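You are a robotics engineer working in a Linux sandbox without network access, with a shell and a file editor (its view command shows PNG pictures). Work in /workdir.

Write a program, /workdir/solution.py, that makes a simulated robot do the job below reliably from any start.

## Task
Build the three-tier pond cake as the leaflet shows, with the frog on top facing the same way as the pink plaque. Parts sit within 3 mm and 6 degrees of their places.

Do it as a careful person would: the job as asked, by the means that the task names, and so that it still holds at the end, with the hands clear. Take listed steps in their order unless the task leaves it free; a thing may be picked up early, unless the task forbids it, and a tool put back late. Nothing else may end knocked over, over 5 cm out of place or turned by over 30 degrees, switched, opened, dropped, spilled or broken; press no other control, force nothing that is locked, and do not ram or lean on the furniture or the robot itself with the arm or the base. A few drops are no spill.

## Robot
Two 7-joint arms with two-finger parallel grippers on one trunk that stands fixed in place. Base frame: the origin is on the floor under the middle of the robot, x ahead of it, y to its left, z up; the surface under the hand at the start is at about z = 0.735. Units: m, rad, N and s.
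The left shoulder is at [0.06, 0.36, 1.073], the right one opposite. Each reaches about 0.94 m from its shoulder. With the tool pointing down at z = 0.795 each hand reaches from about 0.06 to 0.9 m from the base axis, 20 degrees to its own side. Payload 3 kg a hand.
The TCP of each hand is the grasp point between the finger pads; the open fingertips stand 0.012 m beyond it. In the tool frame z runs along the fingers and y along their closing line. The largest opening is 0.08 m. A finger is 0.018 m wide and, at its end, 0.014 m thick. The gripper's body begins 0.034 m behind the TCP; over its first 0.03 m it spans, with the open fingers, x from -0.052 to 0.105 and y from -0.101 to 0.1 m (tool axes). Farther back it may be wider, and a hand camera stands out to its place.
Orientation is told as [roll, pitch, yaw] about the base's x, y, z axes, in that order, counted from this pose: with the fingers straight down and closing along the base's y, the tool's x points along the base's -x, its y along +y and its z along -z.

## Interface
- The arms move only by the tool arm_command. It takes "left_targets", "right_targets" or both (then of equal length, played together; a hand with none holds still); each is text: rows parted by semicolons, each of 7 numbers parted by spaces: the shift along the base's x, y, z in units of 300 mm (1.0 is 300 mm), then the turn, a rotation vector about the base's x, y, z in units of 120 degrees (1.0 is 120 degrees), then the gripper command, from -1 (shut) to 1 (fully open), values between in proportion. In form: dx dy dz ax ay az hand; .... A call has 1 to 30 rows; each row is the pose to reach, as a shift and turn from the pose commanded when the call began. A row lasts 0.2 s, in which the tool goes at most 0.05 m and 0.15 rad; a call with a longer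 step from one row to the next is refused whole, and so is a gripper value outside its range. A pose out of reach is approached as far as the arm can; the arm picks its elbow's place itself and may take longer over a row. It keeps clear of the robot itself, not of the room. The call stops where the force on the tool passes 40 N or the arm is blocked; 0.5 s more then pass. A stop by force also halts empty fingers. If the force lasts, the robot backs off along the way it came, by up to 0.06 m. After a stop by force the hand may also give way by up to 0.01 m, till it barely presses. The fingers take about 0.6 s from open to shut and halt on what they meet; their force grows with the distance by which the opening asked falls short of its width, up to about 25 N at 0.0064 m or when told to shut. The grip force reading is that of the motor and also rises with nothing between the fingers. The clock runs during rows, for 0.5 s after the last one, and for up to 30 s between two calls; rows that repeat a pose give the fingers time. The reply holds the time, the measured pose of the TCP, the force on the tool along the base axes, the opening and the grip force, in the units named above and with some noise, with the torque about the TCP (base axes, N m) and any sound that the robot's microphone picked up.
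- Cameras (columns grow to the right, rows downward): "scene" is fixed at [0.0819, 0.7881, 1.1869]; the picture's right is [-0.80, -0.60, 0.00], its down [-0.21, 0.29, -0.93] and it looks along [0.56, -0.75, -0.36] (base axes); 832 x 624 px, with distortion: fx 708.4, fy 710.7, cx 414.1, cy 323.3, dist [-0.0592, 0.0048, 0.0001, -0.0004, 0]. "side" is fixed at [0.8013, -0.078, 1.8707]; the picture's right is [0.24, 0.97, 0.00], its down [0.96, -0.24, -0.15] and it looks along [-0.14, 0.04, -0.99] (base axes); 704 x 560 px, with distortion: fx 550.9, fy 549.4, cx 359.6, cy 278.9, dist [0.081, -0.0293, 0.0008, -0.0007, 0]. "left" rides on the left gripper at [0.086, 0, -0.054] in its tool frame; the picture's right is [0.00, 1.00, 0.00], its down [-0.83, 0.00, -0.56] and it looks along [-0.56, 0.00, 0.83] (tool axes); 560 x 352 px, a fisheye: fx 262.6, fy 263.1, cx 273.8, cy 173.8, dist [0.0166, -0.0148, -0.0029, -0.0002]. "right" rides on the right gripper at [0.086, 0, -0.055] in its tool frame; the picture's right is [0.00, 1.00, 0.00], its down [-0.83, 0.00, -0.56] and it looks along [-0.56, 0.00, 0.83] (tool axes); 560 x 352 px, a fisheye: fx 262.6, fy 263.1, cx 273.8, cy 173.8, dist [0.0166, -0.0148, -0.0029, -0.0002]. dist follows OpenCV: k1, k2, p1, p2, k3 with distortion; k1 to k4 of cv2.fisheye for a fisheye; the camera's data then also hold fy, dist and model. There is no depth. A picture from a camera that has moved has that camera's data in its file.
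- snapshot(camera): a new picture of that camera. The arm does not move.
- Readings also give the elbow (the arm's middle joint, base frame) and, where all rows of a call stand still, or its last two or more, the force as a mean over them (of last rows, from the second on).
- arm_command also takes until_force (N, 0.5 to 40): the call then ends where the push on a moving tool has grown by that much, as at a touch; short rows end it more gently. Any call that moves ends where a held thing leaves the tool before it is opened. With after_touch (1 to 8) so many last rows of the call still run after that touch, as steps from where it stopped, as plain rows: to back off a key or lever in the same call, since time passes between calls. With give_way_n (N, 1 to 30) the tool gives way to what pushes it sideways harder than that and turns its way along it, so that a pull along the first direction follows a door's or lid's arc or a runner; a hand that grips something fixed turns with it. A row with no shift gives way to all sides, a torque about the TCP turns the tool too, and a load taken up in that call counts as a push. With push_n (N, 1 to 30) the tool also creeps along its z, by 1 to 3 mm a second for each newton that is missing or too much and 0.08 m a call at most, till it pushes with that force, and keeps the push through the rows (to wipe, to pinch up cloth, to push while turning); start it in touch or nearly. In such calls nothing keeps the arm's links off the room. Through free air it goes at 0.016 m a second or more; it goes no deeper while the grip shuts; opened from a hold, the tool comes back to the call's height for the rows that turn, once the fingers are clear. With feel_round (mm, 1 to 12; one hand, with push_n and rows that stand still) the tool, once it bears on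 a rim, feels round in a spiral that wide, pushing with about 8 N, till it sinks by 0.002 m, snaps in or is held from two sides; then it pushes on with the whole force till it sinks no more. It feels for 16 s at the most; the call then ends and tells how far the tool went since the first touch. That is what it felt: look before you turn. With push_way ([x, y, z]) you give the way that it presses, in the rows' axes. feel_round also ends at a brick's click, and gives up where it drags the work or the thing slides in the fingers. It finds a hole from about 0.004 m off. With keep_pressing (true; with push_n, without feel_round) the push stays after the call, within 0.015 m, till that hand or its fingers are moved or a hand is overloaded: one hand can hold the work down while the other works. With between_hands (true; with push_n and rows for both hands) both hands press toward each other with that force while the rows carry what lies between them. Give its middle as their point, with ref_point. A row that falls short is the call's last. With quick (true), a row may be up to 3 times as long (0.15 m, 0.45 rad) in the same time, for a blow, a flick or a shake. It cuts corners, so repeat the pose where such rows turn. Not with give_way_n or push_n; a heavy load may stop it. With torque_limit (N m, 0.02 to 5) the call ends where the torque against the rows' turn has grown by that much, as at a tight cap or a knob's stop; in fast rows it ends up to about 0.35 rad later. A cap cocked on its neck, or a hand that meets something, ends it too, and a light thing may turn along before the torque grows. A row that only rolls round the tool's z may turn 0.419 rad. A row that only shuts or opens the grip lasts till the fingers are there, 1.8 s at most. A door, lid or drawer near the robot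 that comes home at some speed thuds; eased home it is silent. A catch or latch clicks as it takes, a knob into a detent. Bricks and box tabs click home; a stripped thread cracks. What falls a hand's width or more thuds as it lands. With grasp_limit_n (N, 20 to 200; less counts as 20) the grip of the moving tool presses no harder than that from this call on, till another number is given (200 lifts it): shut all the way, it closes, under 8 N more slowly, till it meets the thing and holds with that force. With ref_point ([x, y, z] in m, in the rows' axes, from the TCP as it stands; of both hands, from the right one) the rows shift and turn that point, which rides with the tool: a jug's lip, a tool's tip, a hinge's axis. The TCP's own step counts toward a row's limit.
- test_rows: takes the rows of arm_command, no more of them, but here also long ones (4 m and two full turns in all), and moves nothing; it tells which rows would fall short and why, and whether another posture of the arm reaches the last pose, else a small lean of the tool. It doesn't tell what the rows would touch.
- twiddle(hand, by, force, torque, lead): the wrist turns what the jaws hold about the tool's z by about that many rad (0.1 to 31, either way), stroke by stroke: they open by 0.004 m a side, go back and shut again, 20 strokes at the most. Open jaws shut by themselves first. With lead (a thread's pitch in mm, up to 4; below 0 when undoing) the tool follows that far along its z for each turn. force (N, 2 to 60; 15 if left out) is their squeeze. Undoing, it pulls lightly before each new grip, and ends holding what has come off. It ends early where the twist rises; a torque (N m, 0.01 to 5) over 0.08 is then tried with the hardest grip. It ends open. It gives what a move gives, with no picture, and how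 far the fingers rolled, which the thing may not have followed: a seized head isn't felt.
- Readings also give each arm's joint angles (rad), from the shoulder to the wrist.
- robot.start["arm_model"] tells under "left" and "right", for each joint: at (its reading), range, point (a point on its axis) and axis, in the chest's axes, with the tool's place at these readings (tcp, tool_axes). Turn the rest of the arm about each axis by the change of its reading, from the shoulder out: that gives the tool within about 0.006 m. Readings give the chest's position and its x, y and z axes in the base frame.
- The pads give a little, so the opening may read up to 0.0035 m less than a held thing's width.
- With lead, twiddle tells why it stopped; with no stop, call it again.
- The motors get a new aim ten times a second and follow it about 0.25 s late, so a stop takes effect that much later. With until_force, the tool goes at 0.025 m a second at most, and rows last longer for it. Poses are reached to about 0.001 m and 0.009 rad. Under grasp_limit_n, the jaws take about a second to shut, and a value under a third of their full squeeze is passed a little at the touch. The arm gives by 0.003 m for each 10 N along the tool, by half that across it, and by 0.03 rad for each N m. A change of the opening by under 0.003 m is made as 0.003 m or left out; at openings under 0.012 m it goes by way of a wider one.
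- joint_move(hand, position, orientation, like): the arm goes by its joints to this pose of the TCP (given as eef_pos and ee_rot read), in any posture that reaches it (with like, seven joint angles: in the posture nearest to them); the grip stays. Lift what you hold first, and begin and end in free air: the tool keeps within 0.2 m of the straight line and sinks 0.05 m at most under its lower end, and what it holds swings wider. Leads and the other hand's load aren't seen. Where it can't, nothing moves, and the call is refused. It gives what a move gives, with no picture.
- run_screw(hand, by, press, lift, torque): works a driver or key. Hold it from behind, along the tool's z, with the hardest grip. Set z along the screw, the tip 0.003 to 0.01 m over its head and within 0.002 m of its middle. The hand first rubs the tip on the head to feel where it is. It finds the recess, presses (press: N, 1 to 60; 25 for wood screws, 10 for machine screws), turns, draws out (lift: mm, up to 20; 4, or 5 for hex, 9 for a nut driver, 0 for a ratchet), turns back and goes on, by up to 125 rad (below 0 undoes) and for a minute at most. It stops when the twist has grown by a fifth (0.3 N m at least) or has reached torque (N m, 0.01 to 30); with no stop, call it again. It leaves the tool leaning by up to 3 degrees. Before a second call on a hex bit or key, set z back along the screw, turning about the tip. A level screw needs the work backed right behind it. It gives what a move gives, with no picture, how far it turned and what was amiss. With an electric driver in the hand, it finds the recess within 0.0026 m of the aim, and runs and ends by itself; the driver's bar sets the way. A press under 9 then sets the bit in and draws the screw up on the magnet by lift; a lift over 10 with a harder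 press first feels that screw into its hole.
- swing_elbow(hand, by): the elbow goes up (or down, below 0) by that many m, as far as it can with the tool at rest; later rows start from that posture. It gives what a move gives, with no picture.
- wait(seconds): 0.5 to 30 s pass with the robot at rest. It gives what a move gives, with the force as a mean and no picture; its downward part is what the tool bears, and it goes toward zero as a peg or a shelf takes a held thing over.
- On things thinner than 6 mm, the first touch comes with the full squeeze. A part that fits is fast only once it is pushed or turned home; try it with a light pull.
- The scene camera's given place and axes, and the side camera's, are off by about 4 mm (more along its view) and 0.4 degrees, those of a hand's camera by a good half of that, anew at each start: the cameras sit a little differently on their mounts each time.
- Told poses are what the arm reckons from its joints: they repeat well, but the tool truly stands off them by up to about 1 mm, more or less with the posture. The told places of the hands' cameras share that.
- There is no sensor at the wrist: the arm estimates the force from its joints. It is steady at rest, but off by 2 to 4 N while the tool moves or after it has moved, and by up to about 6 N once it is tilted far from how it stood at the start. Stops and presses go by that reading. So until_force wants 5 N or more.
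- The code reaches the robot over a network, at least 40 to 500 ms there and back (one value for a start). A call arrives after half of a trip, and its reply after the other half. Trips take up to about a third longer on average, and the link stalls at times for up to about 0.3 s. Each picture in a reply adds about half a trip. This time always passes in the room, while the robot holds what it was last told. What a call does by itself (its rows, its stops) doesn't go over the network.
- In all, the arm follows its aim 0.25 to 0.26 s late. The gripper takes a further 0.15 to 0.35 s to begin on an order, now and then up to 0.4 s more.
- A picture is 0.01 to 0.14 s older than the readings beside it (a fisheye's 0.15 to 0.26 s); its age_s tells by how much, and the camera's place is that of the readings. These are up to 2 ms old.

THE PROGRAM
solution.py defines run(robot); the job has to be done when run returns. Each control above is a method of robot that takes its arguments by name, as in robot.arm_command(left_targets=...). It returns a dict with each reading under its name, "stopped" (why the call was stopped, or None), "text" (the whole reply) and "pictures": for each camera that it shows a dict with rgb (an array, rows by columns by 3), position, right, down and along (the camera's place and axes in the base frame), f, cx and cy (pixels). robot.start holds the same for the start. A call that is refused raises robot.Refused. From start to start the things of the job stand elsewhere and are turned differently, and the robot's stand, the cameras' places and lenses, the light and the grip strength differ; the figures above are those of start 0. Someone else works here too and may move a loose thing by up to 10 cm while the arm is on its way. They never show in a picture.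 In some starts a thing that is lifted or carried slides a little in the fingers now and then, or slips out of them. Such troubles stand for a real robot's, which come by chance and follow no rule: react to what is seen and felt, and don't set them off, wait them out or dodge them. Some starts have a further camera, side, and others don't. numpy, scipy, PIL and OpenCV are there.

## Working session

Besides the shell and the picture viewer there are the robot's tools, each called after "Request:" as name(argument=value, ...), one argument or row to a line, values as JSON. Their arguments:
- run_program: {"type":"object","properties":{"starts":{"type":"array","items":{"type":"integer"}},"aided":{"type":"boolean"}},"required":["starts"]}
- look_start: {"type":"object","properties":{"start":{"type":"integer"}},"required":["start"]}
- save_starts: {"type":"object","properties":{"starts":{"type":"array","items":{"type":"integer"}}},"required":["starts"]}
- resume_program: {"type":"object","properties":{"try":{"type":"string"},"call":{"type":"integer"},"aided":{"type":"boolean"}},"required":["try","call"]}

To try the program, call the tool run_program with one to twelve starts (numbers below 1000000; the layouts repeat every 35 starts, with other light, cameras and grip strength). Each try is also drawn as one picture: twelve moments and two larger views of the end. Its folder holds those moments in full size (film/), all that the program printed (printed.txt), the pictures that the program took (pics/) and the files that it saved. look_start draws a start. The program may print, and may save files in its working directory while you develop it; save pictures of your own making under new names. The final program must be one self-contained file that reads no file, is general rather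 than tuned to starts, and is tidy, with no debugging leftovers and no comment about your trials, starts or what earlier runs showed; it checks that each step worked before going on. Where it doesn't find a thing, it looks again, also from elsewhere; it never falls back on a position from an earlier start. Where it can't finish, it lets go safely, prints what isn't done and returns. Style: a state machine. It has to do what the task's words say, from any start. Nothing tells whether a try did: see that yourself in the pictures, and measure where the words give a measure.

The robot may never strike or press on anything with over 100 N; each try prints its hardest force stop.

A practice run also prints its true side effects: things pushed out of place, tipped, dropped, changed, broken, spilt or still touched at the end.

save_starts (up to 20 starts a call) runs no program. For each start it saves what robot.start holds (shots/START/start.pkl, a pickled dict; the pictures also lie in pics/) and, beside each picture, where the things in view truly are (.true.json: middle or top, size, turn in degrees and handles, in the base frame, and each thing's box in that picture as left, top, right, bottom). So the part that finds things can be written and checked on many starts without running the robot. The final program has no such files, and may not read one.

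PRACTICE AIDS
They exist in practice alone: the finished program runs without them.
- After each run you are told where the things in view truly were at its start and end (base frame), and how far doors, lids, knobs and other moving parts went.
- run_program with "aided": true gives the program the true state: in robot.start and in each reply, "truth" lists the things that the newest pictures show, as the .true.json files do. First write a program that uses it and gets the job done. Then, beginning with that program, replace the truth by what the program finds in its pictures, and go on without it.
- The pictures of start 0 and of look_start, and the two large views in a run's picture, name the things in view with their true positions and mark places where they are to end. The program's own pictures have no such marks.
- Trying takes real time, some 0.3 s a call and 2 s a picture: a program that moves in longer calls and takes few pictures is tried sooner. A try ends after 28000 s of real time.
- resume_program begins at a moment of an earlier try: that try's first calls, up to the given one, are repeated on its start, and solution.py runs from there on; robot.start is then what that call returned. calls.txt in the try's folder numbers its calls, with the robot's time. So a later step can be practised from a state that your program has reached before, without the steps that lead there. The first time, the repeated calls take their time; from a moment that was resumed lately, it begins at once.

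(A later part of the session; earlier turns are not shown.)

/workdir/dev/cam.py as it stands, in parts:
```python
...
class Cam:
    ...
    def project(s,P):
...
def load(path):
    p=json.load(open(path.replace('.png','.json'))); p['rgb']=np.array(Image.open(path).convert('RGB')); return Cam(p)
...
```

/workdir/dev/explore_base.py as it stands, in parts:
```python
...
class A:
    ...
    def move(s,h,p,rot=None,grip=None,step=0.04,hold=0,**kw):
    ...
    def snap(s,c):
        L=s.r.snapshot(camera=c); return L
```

Request:
run_program(
  starts=[0],
)

```text
start 0: the program ran to its end; ended at 86 s after 59 calls; force stops 0; side effects: none; picture: runs/004_start0/film.png
truly, at the start (base frame, m): large show cake middle [0.685, 0.02, 0.771], turned -90.0 degrees; cake pillar middle [0.826, 0.407, 0.765], turned 55.0 degrees; cake pillar middle [0.91, 0.291, 0.765], turned 166.0 degrees; cake pillar middle [0.497, 0.27, 0.765], turned 54.0 degrees; cake pillar middle [0.541, 0.418, 0.765], turned 71.0 degrees; middle cake tier middle [0.726, 0.274, 0.787], turned -89.0 degrees; small cake tier middle [0.875, 0.168, 0.76], turned 46.0 degrees; lily pad middle [0.66, 0.436, 0.742], turned -27.0 degrees; sugar frog middle [0.54, -0.346, 0.754], turned -70.0 degrees; white sugar lily middle [0.822, -0.387, 0.753], turned -168.0 degrees; pink sugar lily middle [0.505, 0.1, 0.755], turned -91.0 degrees; yellow sugar lily middle [0.478, -0.034, 0.755], turned 38.0 degrees; white sugar lily middle [0.675, -0.135, 0.753], turned 15.0 degrees; yellow sugar lily middle [0.528, -0.259, 0.755], turned 44.0 degrees; white sugar lily middle [0.501, 0.183, 0.753], turned 33.0 degrees; pink sugar lily middle [0.511, -0.097, 0.755], turned -45.0 degrees
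truly, at the end (base frame, m): large show cake middle [0.685, 0.02, 0.771], turned -90.0 degrees; cake pillar middle [0.826, 0.407, 0.765], turned 55.0 degrees; cake pillar middle [0.91, 0.291, 0.765], turned 166.0 degrees; cake pillar middle [0.497, 0.27, 0.765], turned 54.0 degrees; cake pillar middle [0.541, 0.418, 0.765], turned 71.0 degrees; middle cake tier middle [0.726, 0.274, 0.787], turned -89.0 degrees; small cake tier middle [0.875, 0.168, 0.76], turned 46.0 degrees; lily pad middle [0.66, 0.436, 0.742], turned -27.0 degrees; sugar frog middle [0.54, -0.346, 0.754], turned -70.0 degrees; white sugar lily middle [0.822, -0.387, 0.753], turned -168.0 degrees; pink sugar lily middle [0.505, 0.1, 0.755], turned -91.0 degrees; yellow sugar lily middle [0.478, -0.034, 0.755], turned 38.0 degrees; white sugar lily middle [0.675, -0.135, 0.753], turned 15.0 degrees; yellow sugar lily middle [0.528, -0.259, 0.755], turned 44.0 degrees; white sugar lily middle [0.501, 0.183, 0.753], turned 33.0 degrees; pink sugar lily middle [0.511, -0.097, 0.755], turned -45.0 degrees
op 0.0801 0.1 t 41.9 None []
move left [0.726  0.2739 0.88  ] -> [0.7259, 0.2738, 0.8788] [0.0, 0.002, -0.001] F [0.1, -0.4, 0.7] op 0.0801 0.0 t 43.3 None []
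move left [0.685 0.02  0.88 ] -> [0.6848, 0.02, 0.8805] [0.005, -0.005, 0.0] F [0.6, 0.6, 1.2] op 0.0801 0.0 t 45.5 None []
move left [0.685 0.02  0.84 ] -> [0.685, 0.0199, 0.8403] [-0.002, 0.003, 0.0] F [1.1, 0.7, -0.1] op 0.0801 0.0 t 47.0 None []
move left [0.685 0.02  0.9  ] -> [0.6851, 0.0199, 0.8995] [-0.002, -0.007, 0.0] F [0.6, -0.3, 0.8] op 0.0801 0.1 t 48.7 None []
move left [0.55 0.35 1.  ] -> [0.5494, 0.3497, 1.0002] [-0.004, -0.009, 0.0] F [-0.5, -0.6, 0.1] op 0.0801 0.0 t 51.7 None []
move right [ 0.4386 -0.3204  1.0984] -> [0.4383, -0.3203, 1.0986] [0.0, 0.0, -0.002] F [-0.1, 0.5, 0.9] op 0.0801 0.1 t 52.6 None []
move right [ 0.54  -0.346  0.88 ] -> [0.5398, -0.346, 0.881] [0.0, 0.002, 0.0] F [-0.1, 0.8, 0.5] op 0.0801 0.0 t 54.8 None []
move right [ 0.54  -0.346  0.765] -> [0.5402, -0.3462, 0.7646] [0.0, 0.0, 0.0] F [0.2, -0.2, 0.0] op 0.0801 0.2 t 56.5 None []
move right [ 0.54  -0.346  0.765] -> [0.5401, -0.3458, 0.7642] [-0.005, -0.609, 0.002] F [2.5, 2.0, 1.8] op 0.0801 0.1 t 60.6 None []
move right [ 0.5401 -0.3458  0.88  ] -> [0.54, -0.3455, 0.8798] [-0.003, -0.607, 0.002] F [2.0, 0.4, 1.3] op 0.0801 0.1 t 62.1 None []
move right [ 0.54  -0.346  0.88 ] -> [0.5395, -0.3459, 0.8799] [0.0, -0.007, -0.003] F [0.1, 0.7, 0.8] op 0.0801 0.0 t 63.8 None []
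move right [ 0.54  -0.346  0.8  ] -> [0.5402, -0.3467, 0.8008] [0.002, 0.003, 0.0] F [-0.1, -0.2, 1.1] op 0.0801 0.0 t 65.3 None []
move right [ 0.54  -0.346  0.8  ] -> [0.5403, -0.3456, 0.8] [0.002, -0.002, -1.22] F [-0.4, 0.0, -0.4] op 0.0801 0.0 t 68.7 None []
move right [ 0.54  -0.346  0.8  ] -> [0.54, -0.346, 0.7997] [-0.002, -0.003, 0.351] F [1.6, -0.6, 0.7] op 0.0801 0.0 t 72.6 None []
move right [ 0.54  -0.346  0.8  ] -> [0.5404, -0.3459, 0.7998] [0.0, 0.002, 1.921] F [-1.8, 1.3, 0.7] op 0.0801 0.1 t 76.6 None []
move right [ 0.5404 -0.3459  0.88  ] -> [0.5395, -0.3464, 0.8796] [0.0, 0.002, 1.921] F [0.1, 0.9, 0.8] op 0.0801 0.1 t 78.1 None []
move right [ 0.73 -0.29  0.88] -> [0.731, -0.2896, 0.8802] [-0.002, 0.005, -0.007] F [-0.7, 0.0, -0.4] op 0.0801 0.0 t 81.8 None []
move right [ 0.73 -0.29  0.83] -> [0.7294, -0.2899, 0.8302] [0.002, 0.002, 0.005] F [-0.5, 0.6, 0.4] op 0.0801 0.0 t 83.3 None []
move right [ 0.73 -0.29  0.83] -> [0.73, -0.29, 0.8302] [0.004, -0.527, -0.004] F [2.3, 2.4, 1.9] op 0.0801 0.0 t 85.6 None []
```

```bash
cd /workdir; ls runs/004_start0/pics/*.png | tr '\n' ' '; cat > dev/mont.py <<'E'
import sys
from PIL import Image, ImageDraw
def mont(fs,out,box=None,scale=1,cols=3):
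    ims=[]
    for f in fs:
        im=Image.open(f).convert('RGB')
        if box: im=im.crop(box)
        im=im.resize((int(im.width*scale),int(im.height*scale)),Image.BICUBIC)
        ImageDraw.Draw(im).text((3,3),f.split('/')[-1],fill=(255,0,0)); ims.append(im)
    w=max(i.width for i in ims);h=max(i.height for i in ims)
    W=Image.new('RGB',(w*cols,h*((len(ims)+cols-1)//cols)))
    for i,im in enumerate(ims): W.paste(im,((i%cols)*w,(i//cols)*h))
    W.save(out)
E
python3 -c "
import sys,glob; sys.path.insert(0,'dev')
from mont import *
fs=sorted(glob.glob('runs/004_start0/pics/*left.png'))[1:]
mont(fs[:8],'pics/m1.png',(170,130,380,352),2.3,4)
mont(fs[7:],'pics/m2.png',None,1.5,2)
fs=sorted(glob.glob('runs/004_start0/pics/*right.png'))[1:]
mont(fs,'pics/m3.png',(170,130,380,352),2.3,4)
"
```

```text
runs/004_start0/pics/000_left.png runs/004_start0/pics/000_right.png runs/004_start0/pics/000_scene.png runs/004_start0/pics/000_side.png runs/004_start0/pics/004_left.png runs/004_start0/pics/007_left.png runs/004_start0/pics/011_left.png runs/004_start0/pics/014_left.png runs/004_start0/pics/019_left.png runs/004_start0/pics/021_left.png runs/004_start0/pics/026_left.png runs/004_start0/pics/031_left.png runs/004_start0/pics/036_left.png runs/004_start0/pics/041_left.png runs/004_start0/pics/044_left.png runs/004_start0/pics/050_right.png runs/004_start0/pics/053_right.png runs/004_start0/pics/057_right.png runs/004_start0/pics/060_right.png runs/004_start0/pics/062_right.png runs/004_start0/pics/065_right.png runs/004_start0/pics/070_right.png runs/004_start0/pics/072_right.png 
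```

View /workdir/pics/m1.png

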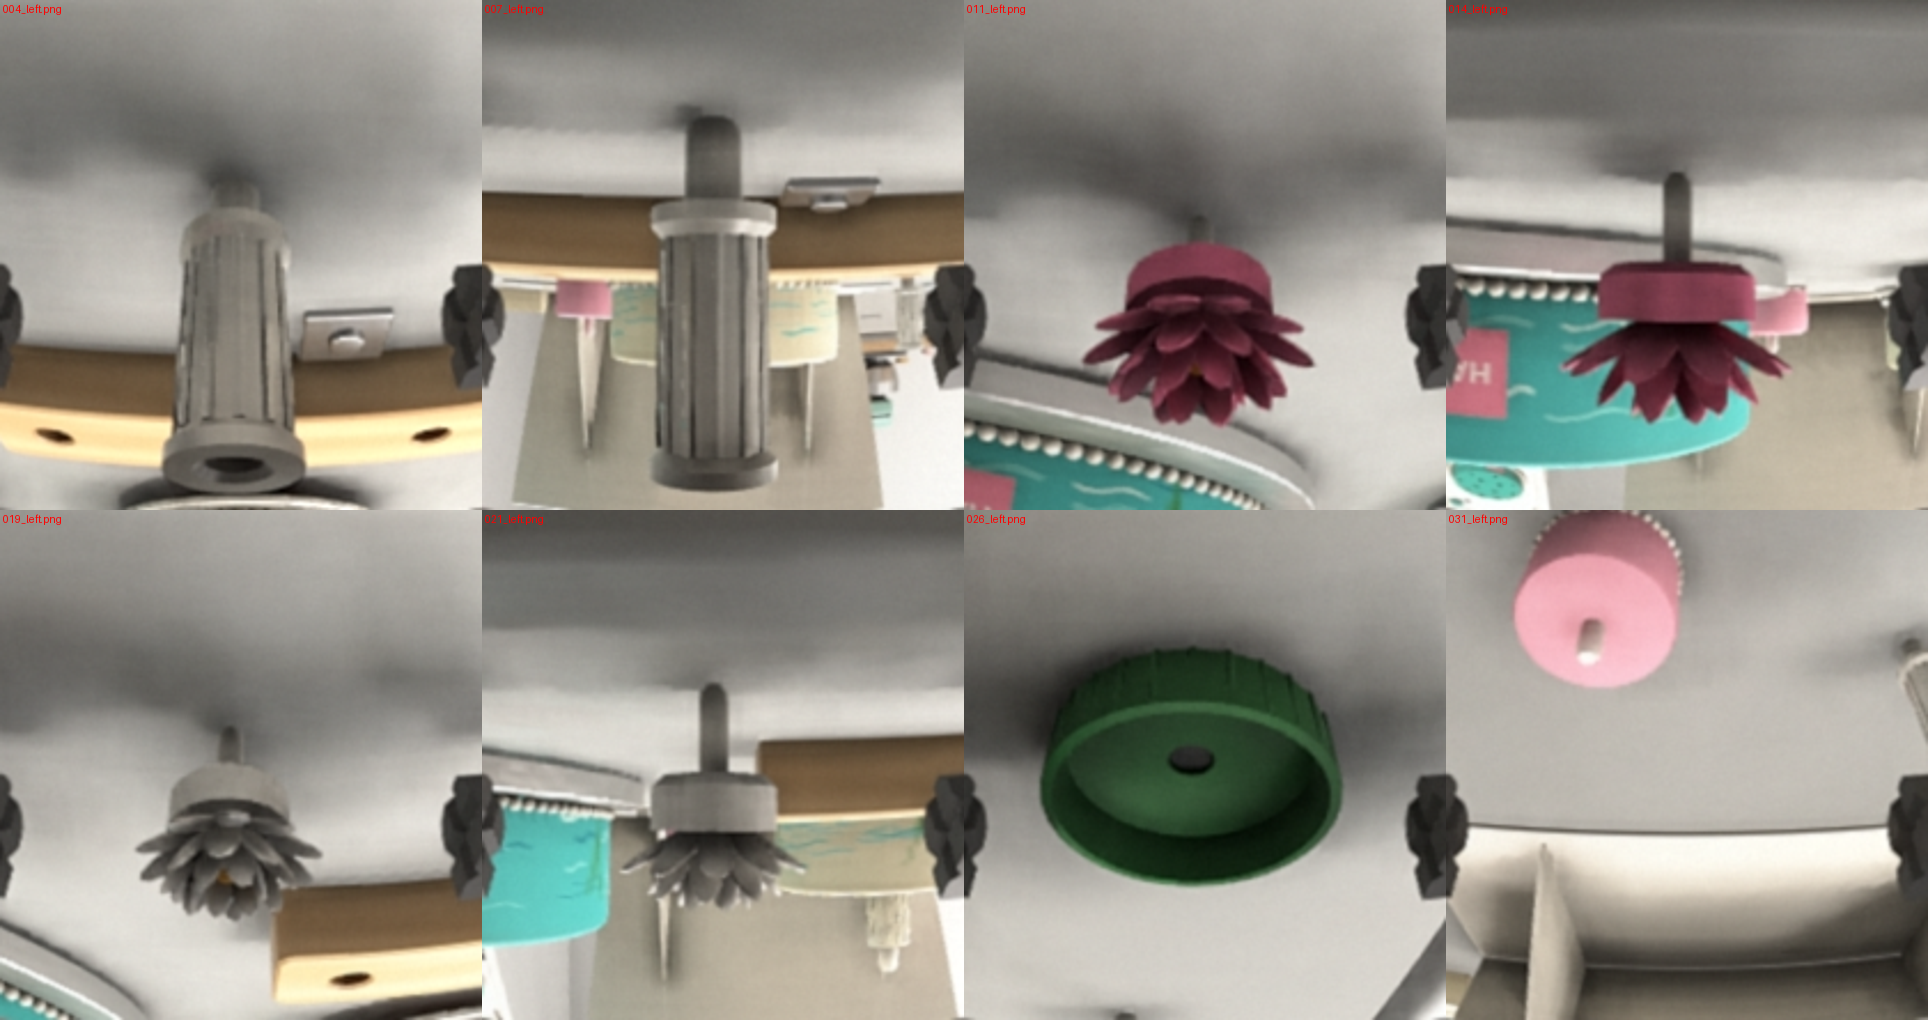

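View /workdir/pics/m2.png

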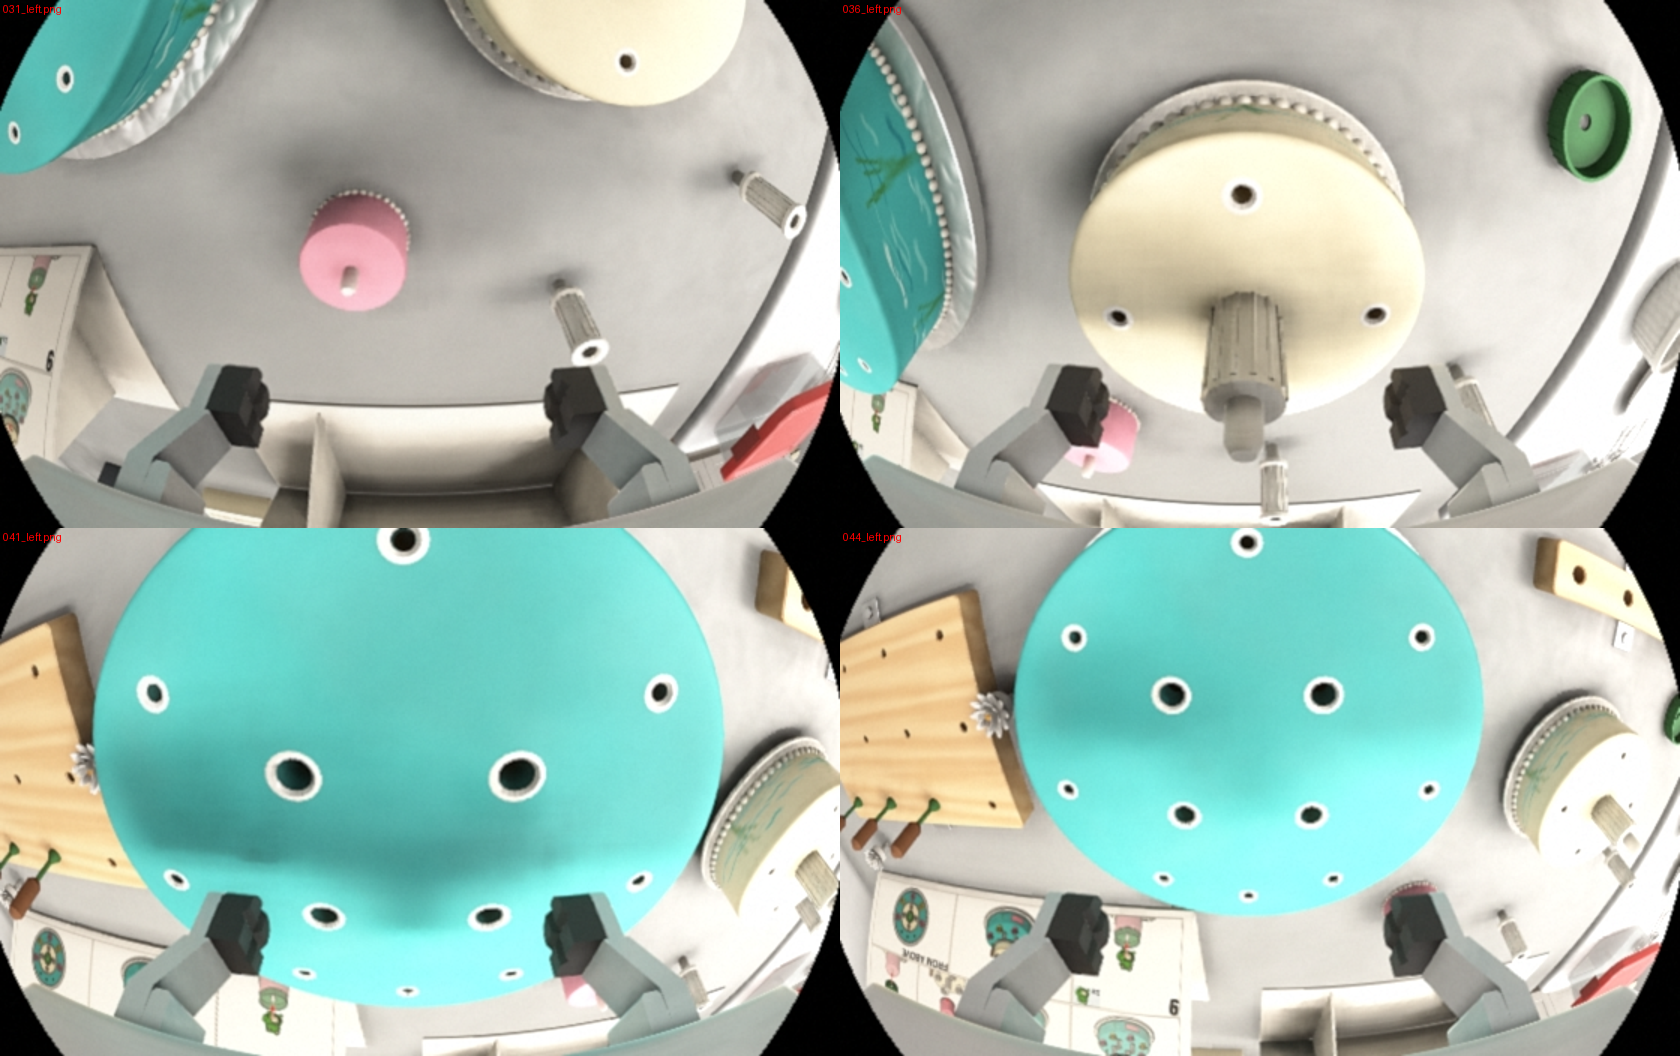

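View /workdir/pics/m3.png

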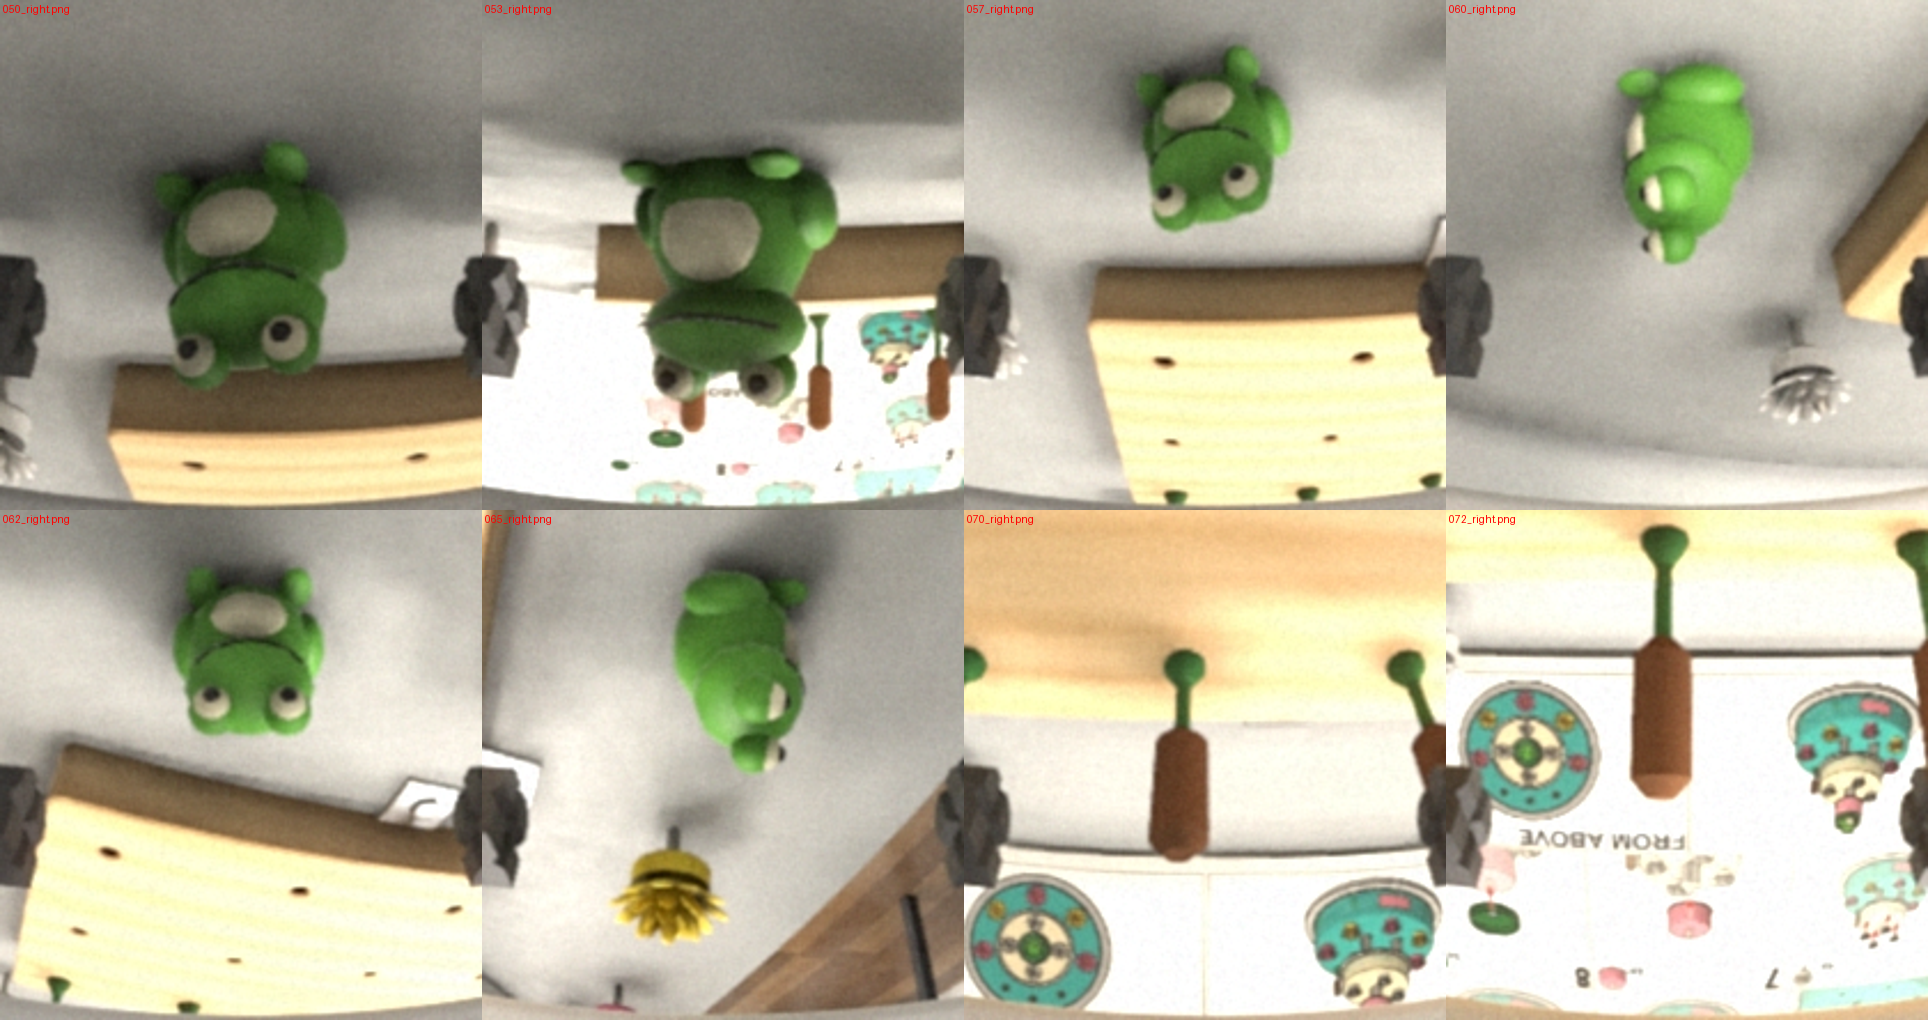

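```bash
cd /workdir; grep -n "0.875\|0.168" runs/004_start0/printed.txt; cat > dev/prof.py <<'E'
import sys; sys.path.insert(0,'/workdir/dev')
from cam import *
def prof(f,xy,z0,z1,w,res=0.0001):
    c=load(f); d=np.array(xy)-c.p[:2]; d/=np.linalg.norm(d); e=np.array([d[1],-d[0],0])
    u,v=np.meshgrid(np.arange(-w,w,res),np.arange(z1,z0,-res))
    P=np.array([xy[0],xy[1],0])+u[...,None]*e+v[...,None]*np.array([0,0,1.])
    uv=c.project(P).astype(np.float32); im=cv2.remap(c.rgb,uv[...,0],uv[...,1],cv2.INTER_CUBIC)
    g=im.copy()
    for z in np.arange(-5,130,5):
        y=int(round((z1-0.735-z/1000)/res))
        if 0<=y<g.shape[0]: cv2.line(g,(0,y),(g.shape[1],y),(255,255,0),1); cv2.putText(im,str(z),(0,y),0,0.4,(255,0,0)); cv2.putText(g,str(z),(0,y),0,0.4,(255,0,0))
    for x in np.arange(-70,70,5):
        X=int(round((x/1000+w)/res)); cv2.line(g,(X,0),(X,g.shape[0]),(255,255,0) if x else (255,0,0),1)
    return cv2.addWeighted(im,0.7,g,0.3,0)
if __name__=='__main__':
    D='/workdir/runs/004_start0/pics/'
    ims=[prof(D+'007_left.png',(0.497,0.27),0.73,0.805,0.02),prof(D+'014_left.png',(0.505,0.1),0.73,0.805,0.025),prof(D+'021_left.png',(0.501,0.183),0.73,0.805,0.02),prof(D+'053_right.png',(0.54,-0.346),0.73,0.805,0.025),prof(D+'072_right.png',(0.7485,-0.292),0.76,0.835,0.012)]
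    Image.fromarray(np.hstack([i[:750] for i in ims])).save('/workdir/pics/prof.png')
E
python3 dev/prof.py
```

```text
17:move left [0.875 0.168 0.88 ] -> [0.8496, 0.1976, 0.8801] [0.0, 0.002, -0.001] F [-0.3, 0.6, 0.2] op 0.0801 0.0 t 34.6 None []
18:move left [0.875 0.168 0.77 ] -> [0.8496, 0.1959, 0.8706] [0.0, 0.002, -0.001] F [-0.1, 0.4, 0.9] op 0.0801 0.0 t 36.0 None []
```

View /workdir/pics/prof.png

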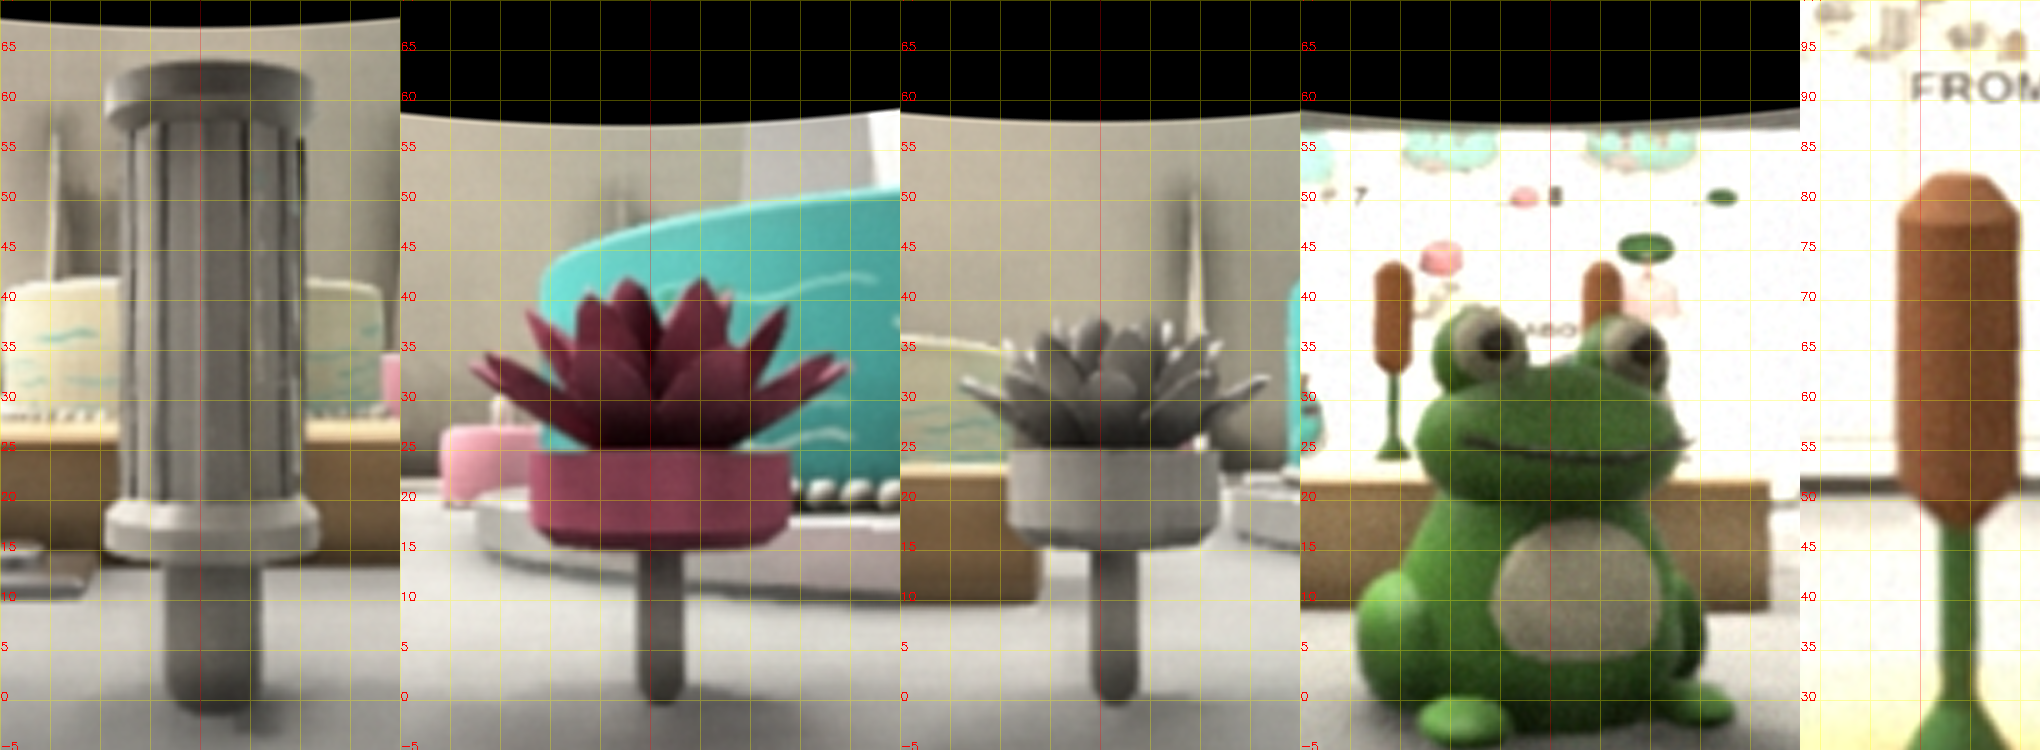

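```bash
cd /workdir; cat > dev/holes0.py <<'E'
import sys; sys.path.insert(0,'/workdir/dev')
from cam import *
from scipy import ndimage as ndi
def ortho(c,cx,cy,z,w,res):
    u,v=np.meshgrid(np.arange(-w,w,res),np.arange(-w,w,res))
    P=np.stack([cx+v,cy+u,np.full_like(u,z)],-1)
    uv=c.project(P).astype(np.float32); return cv2.remap(c.rgb,uv[...,0],uv[...,1],cv2.INTER_CUBIC),P
c=load('/workdir/runs/004_start0/pics/044_left.png')
im,P=ortho(c,0.685,0.02,0.807,0.13,0.0003)
f=im.astype(float); teal=(f[...,1]-f[...,0])/(f[...,1]+1)>0.3
lab,n=ndi.label(teal); big=lab==np.argmax(np.bincount(lab[lab>0])); fill=ndi.binary_fill_holes(big)
lab,n=ndi.label(fill&~big)
print('cake',P[fill].mean(0),np.sqrt(fill.sum()/np.pi)*0.3)
for i in range(1,n+1):
    m=lab==i
    if m.sum()>200:
        p=P[m].mean(0)[:2]-P[fill].mean(0)[:2]; print(np.round(p*1000,1),'r',round(np.hypot(*p)*1000,1),'ang',round(np.degrees(np.arctan2(-p[1],-p[0])),1),'rad',round(np.sqrt(m.sum()/np.pi)*0.3,2))
c=load('/workdir/runs/004_start0/pics/036_left.png')
im2,P=ortho(c,0.726,0.274,0.795,0.13,0.0003)
Image.fromarray(np.hstack([im,im2])).save('/workdir/pics/o.png')
E
python3 dev/holes0.py
cat dev/explore_base.py > solution.py; cat >> solution.py <<'E'
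def run(robot):
    a=A(robot)
    print(robot.test_rows(left_targets='1 0 -1 0 0 0 1; 1.3 0 -1 0 0 0 1; 0 0 0 0 0 1.4 1; 0 0 0 0 0 -1.4 1'))
    print(robot.test_rows(left_targets='0.2 0 -1 0 0 0 1'))
    print(robot.test_rows(left_targets='0.2 0 -1 0 0 -1.5 1'))
    Z=lambda y:Rot.from_euler('z',y,degrees=True)
    Y=lambda y:Rot.from_euler('y',y,degrees=True)
    a.move('right',[0.55,-0.12,0.98],Z(90)*Y(-56))
    for yaw in (0,90,-90):
        a.move('left',[0.55,0.2,0.93],Z(yaw),hold=2); a.snap('right')
    a.move('left',[0.55,0.2,0.93],Z(-90),grip=-0.4,hold=5); a.snap('right'); a.snap('left')
    a.move('left',[0.55,0.2,0.93],Z(-90),grip=-1,hold=5); a.snap('right'); a.snap('left')
    a.move('left',[0.55,0.2,0.93],Z(-180),grip=-1,hold=2); a.snap('right')
    a.move('left',[0.55,0.2,0.93],Z(-90),grip=-1,hold=2);
    a.move('right',[0.5,-0.3,1.0],Z(0))
    a.move('left',[0.6,0.3,0.9],Z(0),grip=1)
    a.move('left',[0.64,0.274,0.78],Z(0)*Y(-25),grip=1,hold=2); a.snap('left')
    a.move('left',[0.6,0.3,0.9],Z(0),grip=1)
E
```

```text
cake [0.68593617 0.01794586 0.807     ] 106.2838840156906
[-58.8  68.6] r 90.3 ang -49.4 rad 5.97
[-58.7 -67.6] r 89.5 ang 49.0 rad 5.86
[-32.   30.9] r 44.5 ang -43.9 rad 8.36
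[-31.9 -29.9] r 43.7 ang 43.1 rad 8.31
[13.7 87.9] r 89.0 ang -98.9 rad 6.64
[ 13.8 -87.2] r 88.3 ang 99.0 rad 5.97
[28.8 31. ] r 42.3 ang -132.9 rad 8.8
[ 28.8 -29.9] r 41.5 ang 133.9 rad 8.61
[73.6 47.5] r 87.6 ang -147.2 rad 6.72
[ 73.7 -46.7] r 87.3 ang 147.6 rad 6.34
[87.3  0.5] r 87.3 ang -179.7 rad 6.65
```

Request:
run_program(
  starts=[0],
)

```text
start 0: the program ran to its end; ended at 34 s after 24 calls; force stops 0; side effects: none; picture: runs/005_start0/film.png
truly, at the start (base frame, m): large show cake middle [0.685, 0.02, 0.771], turned -90.0 degrees; cake pillar middle [0.826, 0.407, 0.765], turned 55.0 degrees; cake pillar middle [0.91, 0.291, 0.765], turned 166.0 degrees; cake pillar middle [0.497, 0.27, 0.765], turned 54.0 degrees; cake pillar middle [0.541, 0.418, 0.765], turned 71.0 degrees; middle cake tier middle [0.726, 0.274, 0.787], turned -89.0 degrees; small cake tier middle [0.875, 0.168, 0.76], turned 46.0 degrees; lily pad middle [0.66, 0.436, 0.742], turned -27.0 degrees; sugar frog middle [0.54, -0.346, 0.754], turned -70.0 degrees; white sugar lily middle [0.822, -0.387, 0.753], turned -168.0 degrees; pink sugar lily middle [0.505, 0.1, 0.755], turned -91.0 degrees; yellow sugar lily middle [0.478, -0.034, 0.755], turned 38.0 degrees; white sugar lily middle [0.675, -0.135, 0.753], turned 15.0 degrees; yellow sugar lily middle [0.528, -0.259, 0.755], turned 44.0 degrees; white sugar lily middle [0.501, 0.183, 0.753], turned 33.0 degrees; pink sugar lily middle [0.511, -0.097, 0.755], turned -45.0 degrees
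truly, at the end (base frame, m): large show cake middle [0.685, 0.02, 0.771], turned -90.0 degrees; cake pillar middle [0.826, 0.407, 0.765], turned 55.0 degrees; cake pillar middle [0.91, 0.291, 0.765], turned 166.0 degrees; cake pillar middle [0.497, 0.27, 0.765], turned 54.0 degrees; cake pillar middle [0.541, 0.418, 0.765], turned 71.0 degrees; middle cake tier middle [0.726, 0.274, 0.787], turned -89.0 degrees; small cake tier middle [0.875, 0.168, 0.76], turned 46.0 degrees; lily pad middle [0.66, 0.436, 0.742], turned -27.0 degrees; sugar frog middle [0.54, -0.346, 0.754], turned -70.0 degrees; white sugar lily middle [0.822, -0.387, 0.753], turned -168.0 degrees; pink sugar lily middle [0.505, 0.1, 0.755], turned -91.0 degrees; yellow sugar lily middle [0.478, -0.034, 0.755], turned 38.0 degrees; white sugar lily middle [0.675, -0.135, 0.753], turned 15.0 degrees; yellow sugar lily middle [0.528, -0.259, 0.755], turned 44.0 degrees; white sugar lily middle [0.501, 0.183, 0.753], turned 33.0 degrees; pink sugar lily middle [0.511, -0.097, 0.755], turned -45.0 degrees
{'stopped': None, 'text': 'left hand would fall short: row 2, 3, 4 (row 2: the arm is stretched; short by 0.091 m and 0.0 rad; another posture of the arm reaches the last pose)', 'left hand would fall short': 'row 2, 3, 4 (row 2: the arm is stretched; short by 0.091 m and 0.0 rad; another posture of the arm reaches the last pose)', 'pictures': {}}
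{'stopped': None, 'text': 'every row is in reach', 'every row is in reach': '', 'pictures': {}}
{'stopped': None, 'text': 'every row is in reach', 'every row is in reach': '', 'pictures': {}}
move right [ 0.55 -0.12  0.98] -> [0.5501, -0.1196, 0.9801] [-0.002, -0.981, 1.573] F [-1.7, -1.2, 2.3] op 0.0801 0.0 t 4.1 None []
move left [0.55 0.2  0.93] -> [0.5498, 0.1992, 0.9299] [0.0, 0.0, -0.002] F [0.0, 0.3, 1.2] op 0.0801 0.0 t 6.2 None []
move left [0.55 0.2  0.93] -> [0.55, 0.1999, 0.9301] [0.0, -0.004, 1.571] F [-0.6, -0.1, 1.6] op 0.0801 0.1 t 10.2 None []
move left [0.55 0.2  0.93] -> [0.5505, 0.2013, 0.9303] [0.0, 0.004, 2.597] F [0.3, -0.3, 0.6] op 0.0801 0.2 t 14.4 None []
move left [0.55 0.2  0.93] -> [0.5499, 0.2015, 0.9299] [-0.002, 0.003, 2.606] F [0.3, -0.2, 0.0] op 0.0245 0.0 t 16.8 None []
move left [0.55 0.2  0.93] -> [0.5499, 0.2015, 0.9299] [-0.002, 0.003, 2.606] F [0.3, -0.2, 0.1] op 0.0 18.3 t 18.8 None []
move left [0.55 0.2  0.93] -> [0.5503, 0.2032, 0.9298] [-0.002, 0.003, 2.606] F [0.4, 0.0, 0.3] op 0.0 18.0 t 20.2 None []
move left [0.55 0.2  0.93] -> [0.5494, 0.204, 0.9299] [-0.002, 0.003, 2.606] F [0.7, -0.1, -0.1] op 0.0 17.6 t 21.4 None []
move right [ 0.5 -0.3  1. ] -> [0.4997, -0.3008, 0.9998] [0.004, 0.0, 0.0] F [1.4, 0.5, 1.0] op 0.0801 0.1 t 24.9 None []
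move left [0.6 0.3 0.9] -> [0.6004, 0.2999, 0.9003] [0.004, 0.003, 0.002] F [-0.4, -0.3, 1.3] op 0.0801 0.1 t 29.8 None []
move left [0.64  0.274 0.78 ] -> [0.64, 0.2741, 0.7799] [-0.002, -0.442, 0.002] F [-0.9, 0.8, 2.3] op 0.0801 0.0 t 31.7 None []
move left [0.6 0.3 0.9] -> [0.5996, 0.3006, 0.9004] [0.002, 0.0, -0.002] F [0.0, -0.1, -0.5] op 0.0801 0.1 t 33.4 None []
```

```bash
cd /workdir; ls runs/005_start0/pics/*.png | tr '\n' ' '; python3 -c "
import sys,glob; sys.path.insert(0,'dev')
from cam import *
fs=sorted(glob.glob('runs/005_start0/pics/*right.png'))[1:]
ims=[]
for f,y0 in zip(fs[:3],(0.2,0.2,0.2)):
    c=load(f); res=0.0004
    u,v=np.meshgrid(np.arange(-0.14,0.14,res),np.arange(0.25,-0.03,-res))
    P=np.stack([0.55+u,np.full_like(u,y0),0.93+v],-1)
    uv=c.project(P).astype(np.float32); im=cv2.remap(c.rgb,uv[...,0],uv[...,1],cv2.INTER_CUBIC); g=im.copy()
    for z in range(-20,250,20):
        y=int((0.25-z/1000)/res); cv2.line(g,(0,y),(2000,y),(255,255,0)); cv2.putText(im,str(z),(0,y),0,0.4,(255,0,0))
    for x in range(-120,140,20):
        X=int((0.14+x/1000)/res); cv2.line(g,(X,0),(X,2000),(255,255,0)); cv2.putText(im,str(x),(X,690),0,0.4,(255,0,0))
    ims.append(cv2.addWeighted(im,0.75,g,0.25,0))
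Image.fromarray(np.hstack(ims)).save('pics/hand.png')
from mont import *
mont(sorted(glob.glob('runs/005_start0/pics/*left.png'))[1:],'pics/m1.png',None,1.2,3)
"
```

```text
runs/005_start0/pics/000_left.png runs/005_start0/pics/000_right.png runs/005_start0/pics/000_scene.png runs/005_start0/pics/000_side.png runs/005_start0/pics/007_right.png runs/005_start0/pics/009_right.png runs/005_start0/pics/012_right.png runs/005_start0/pics/014_right.png runs/005_start0/pics/015_left.png runs/005_start0/pics/017_right.png runs/005_start0/pics/018_left.png runs/005_start0/pics/021_right.png runs/005_start0/pics/027_left.png 
```

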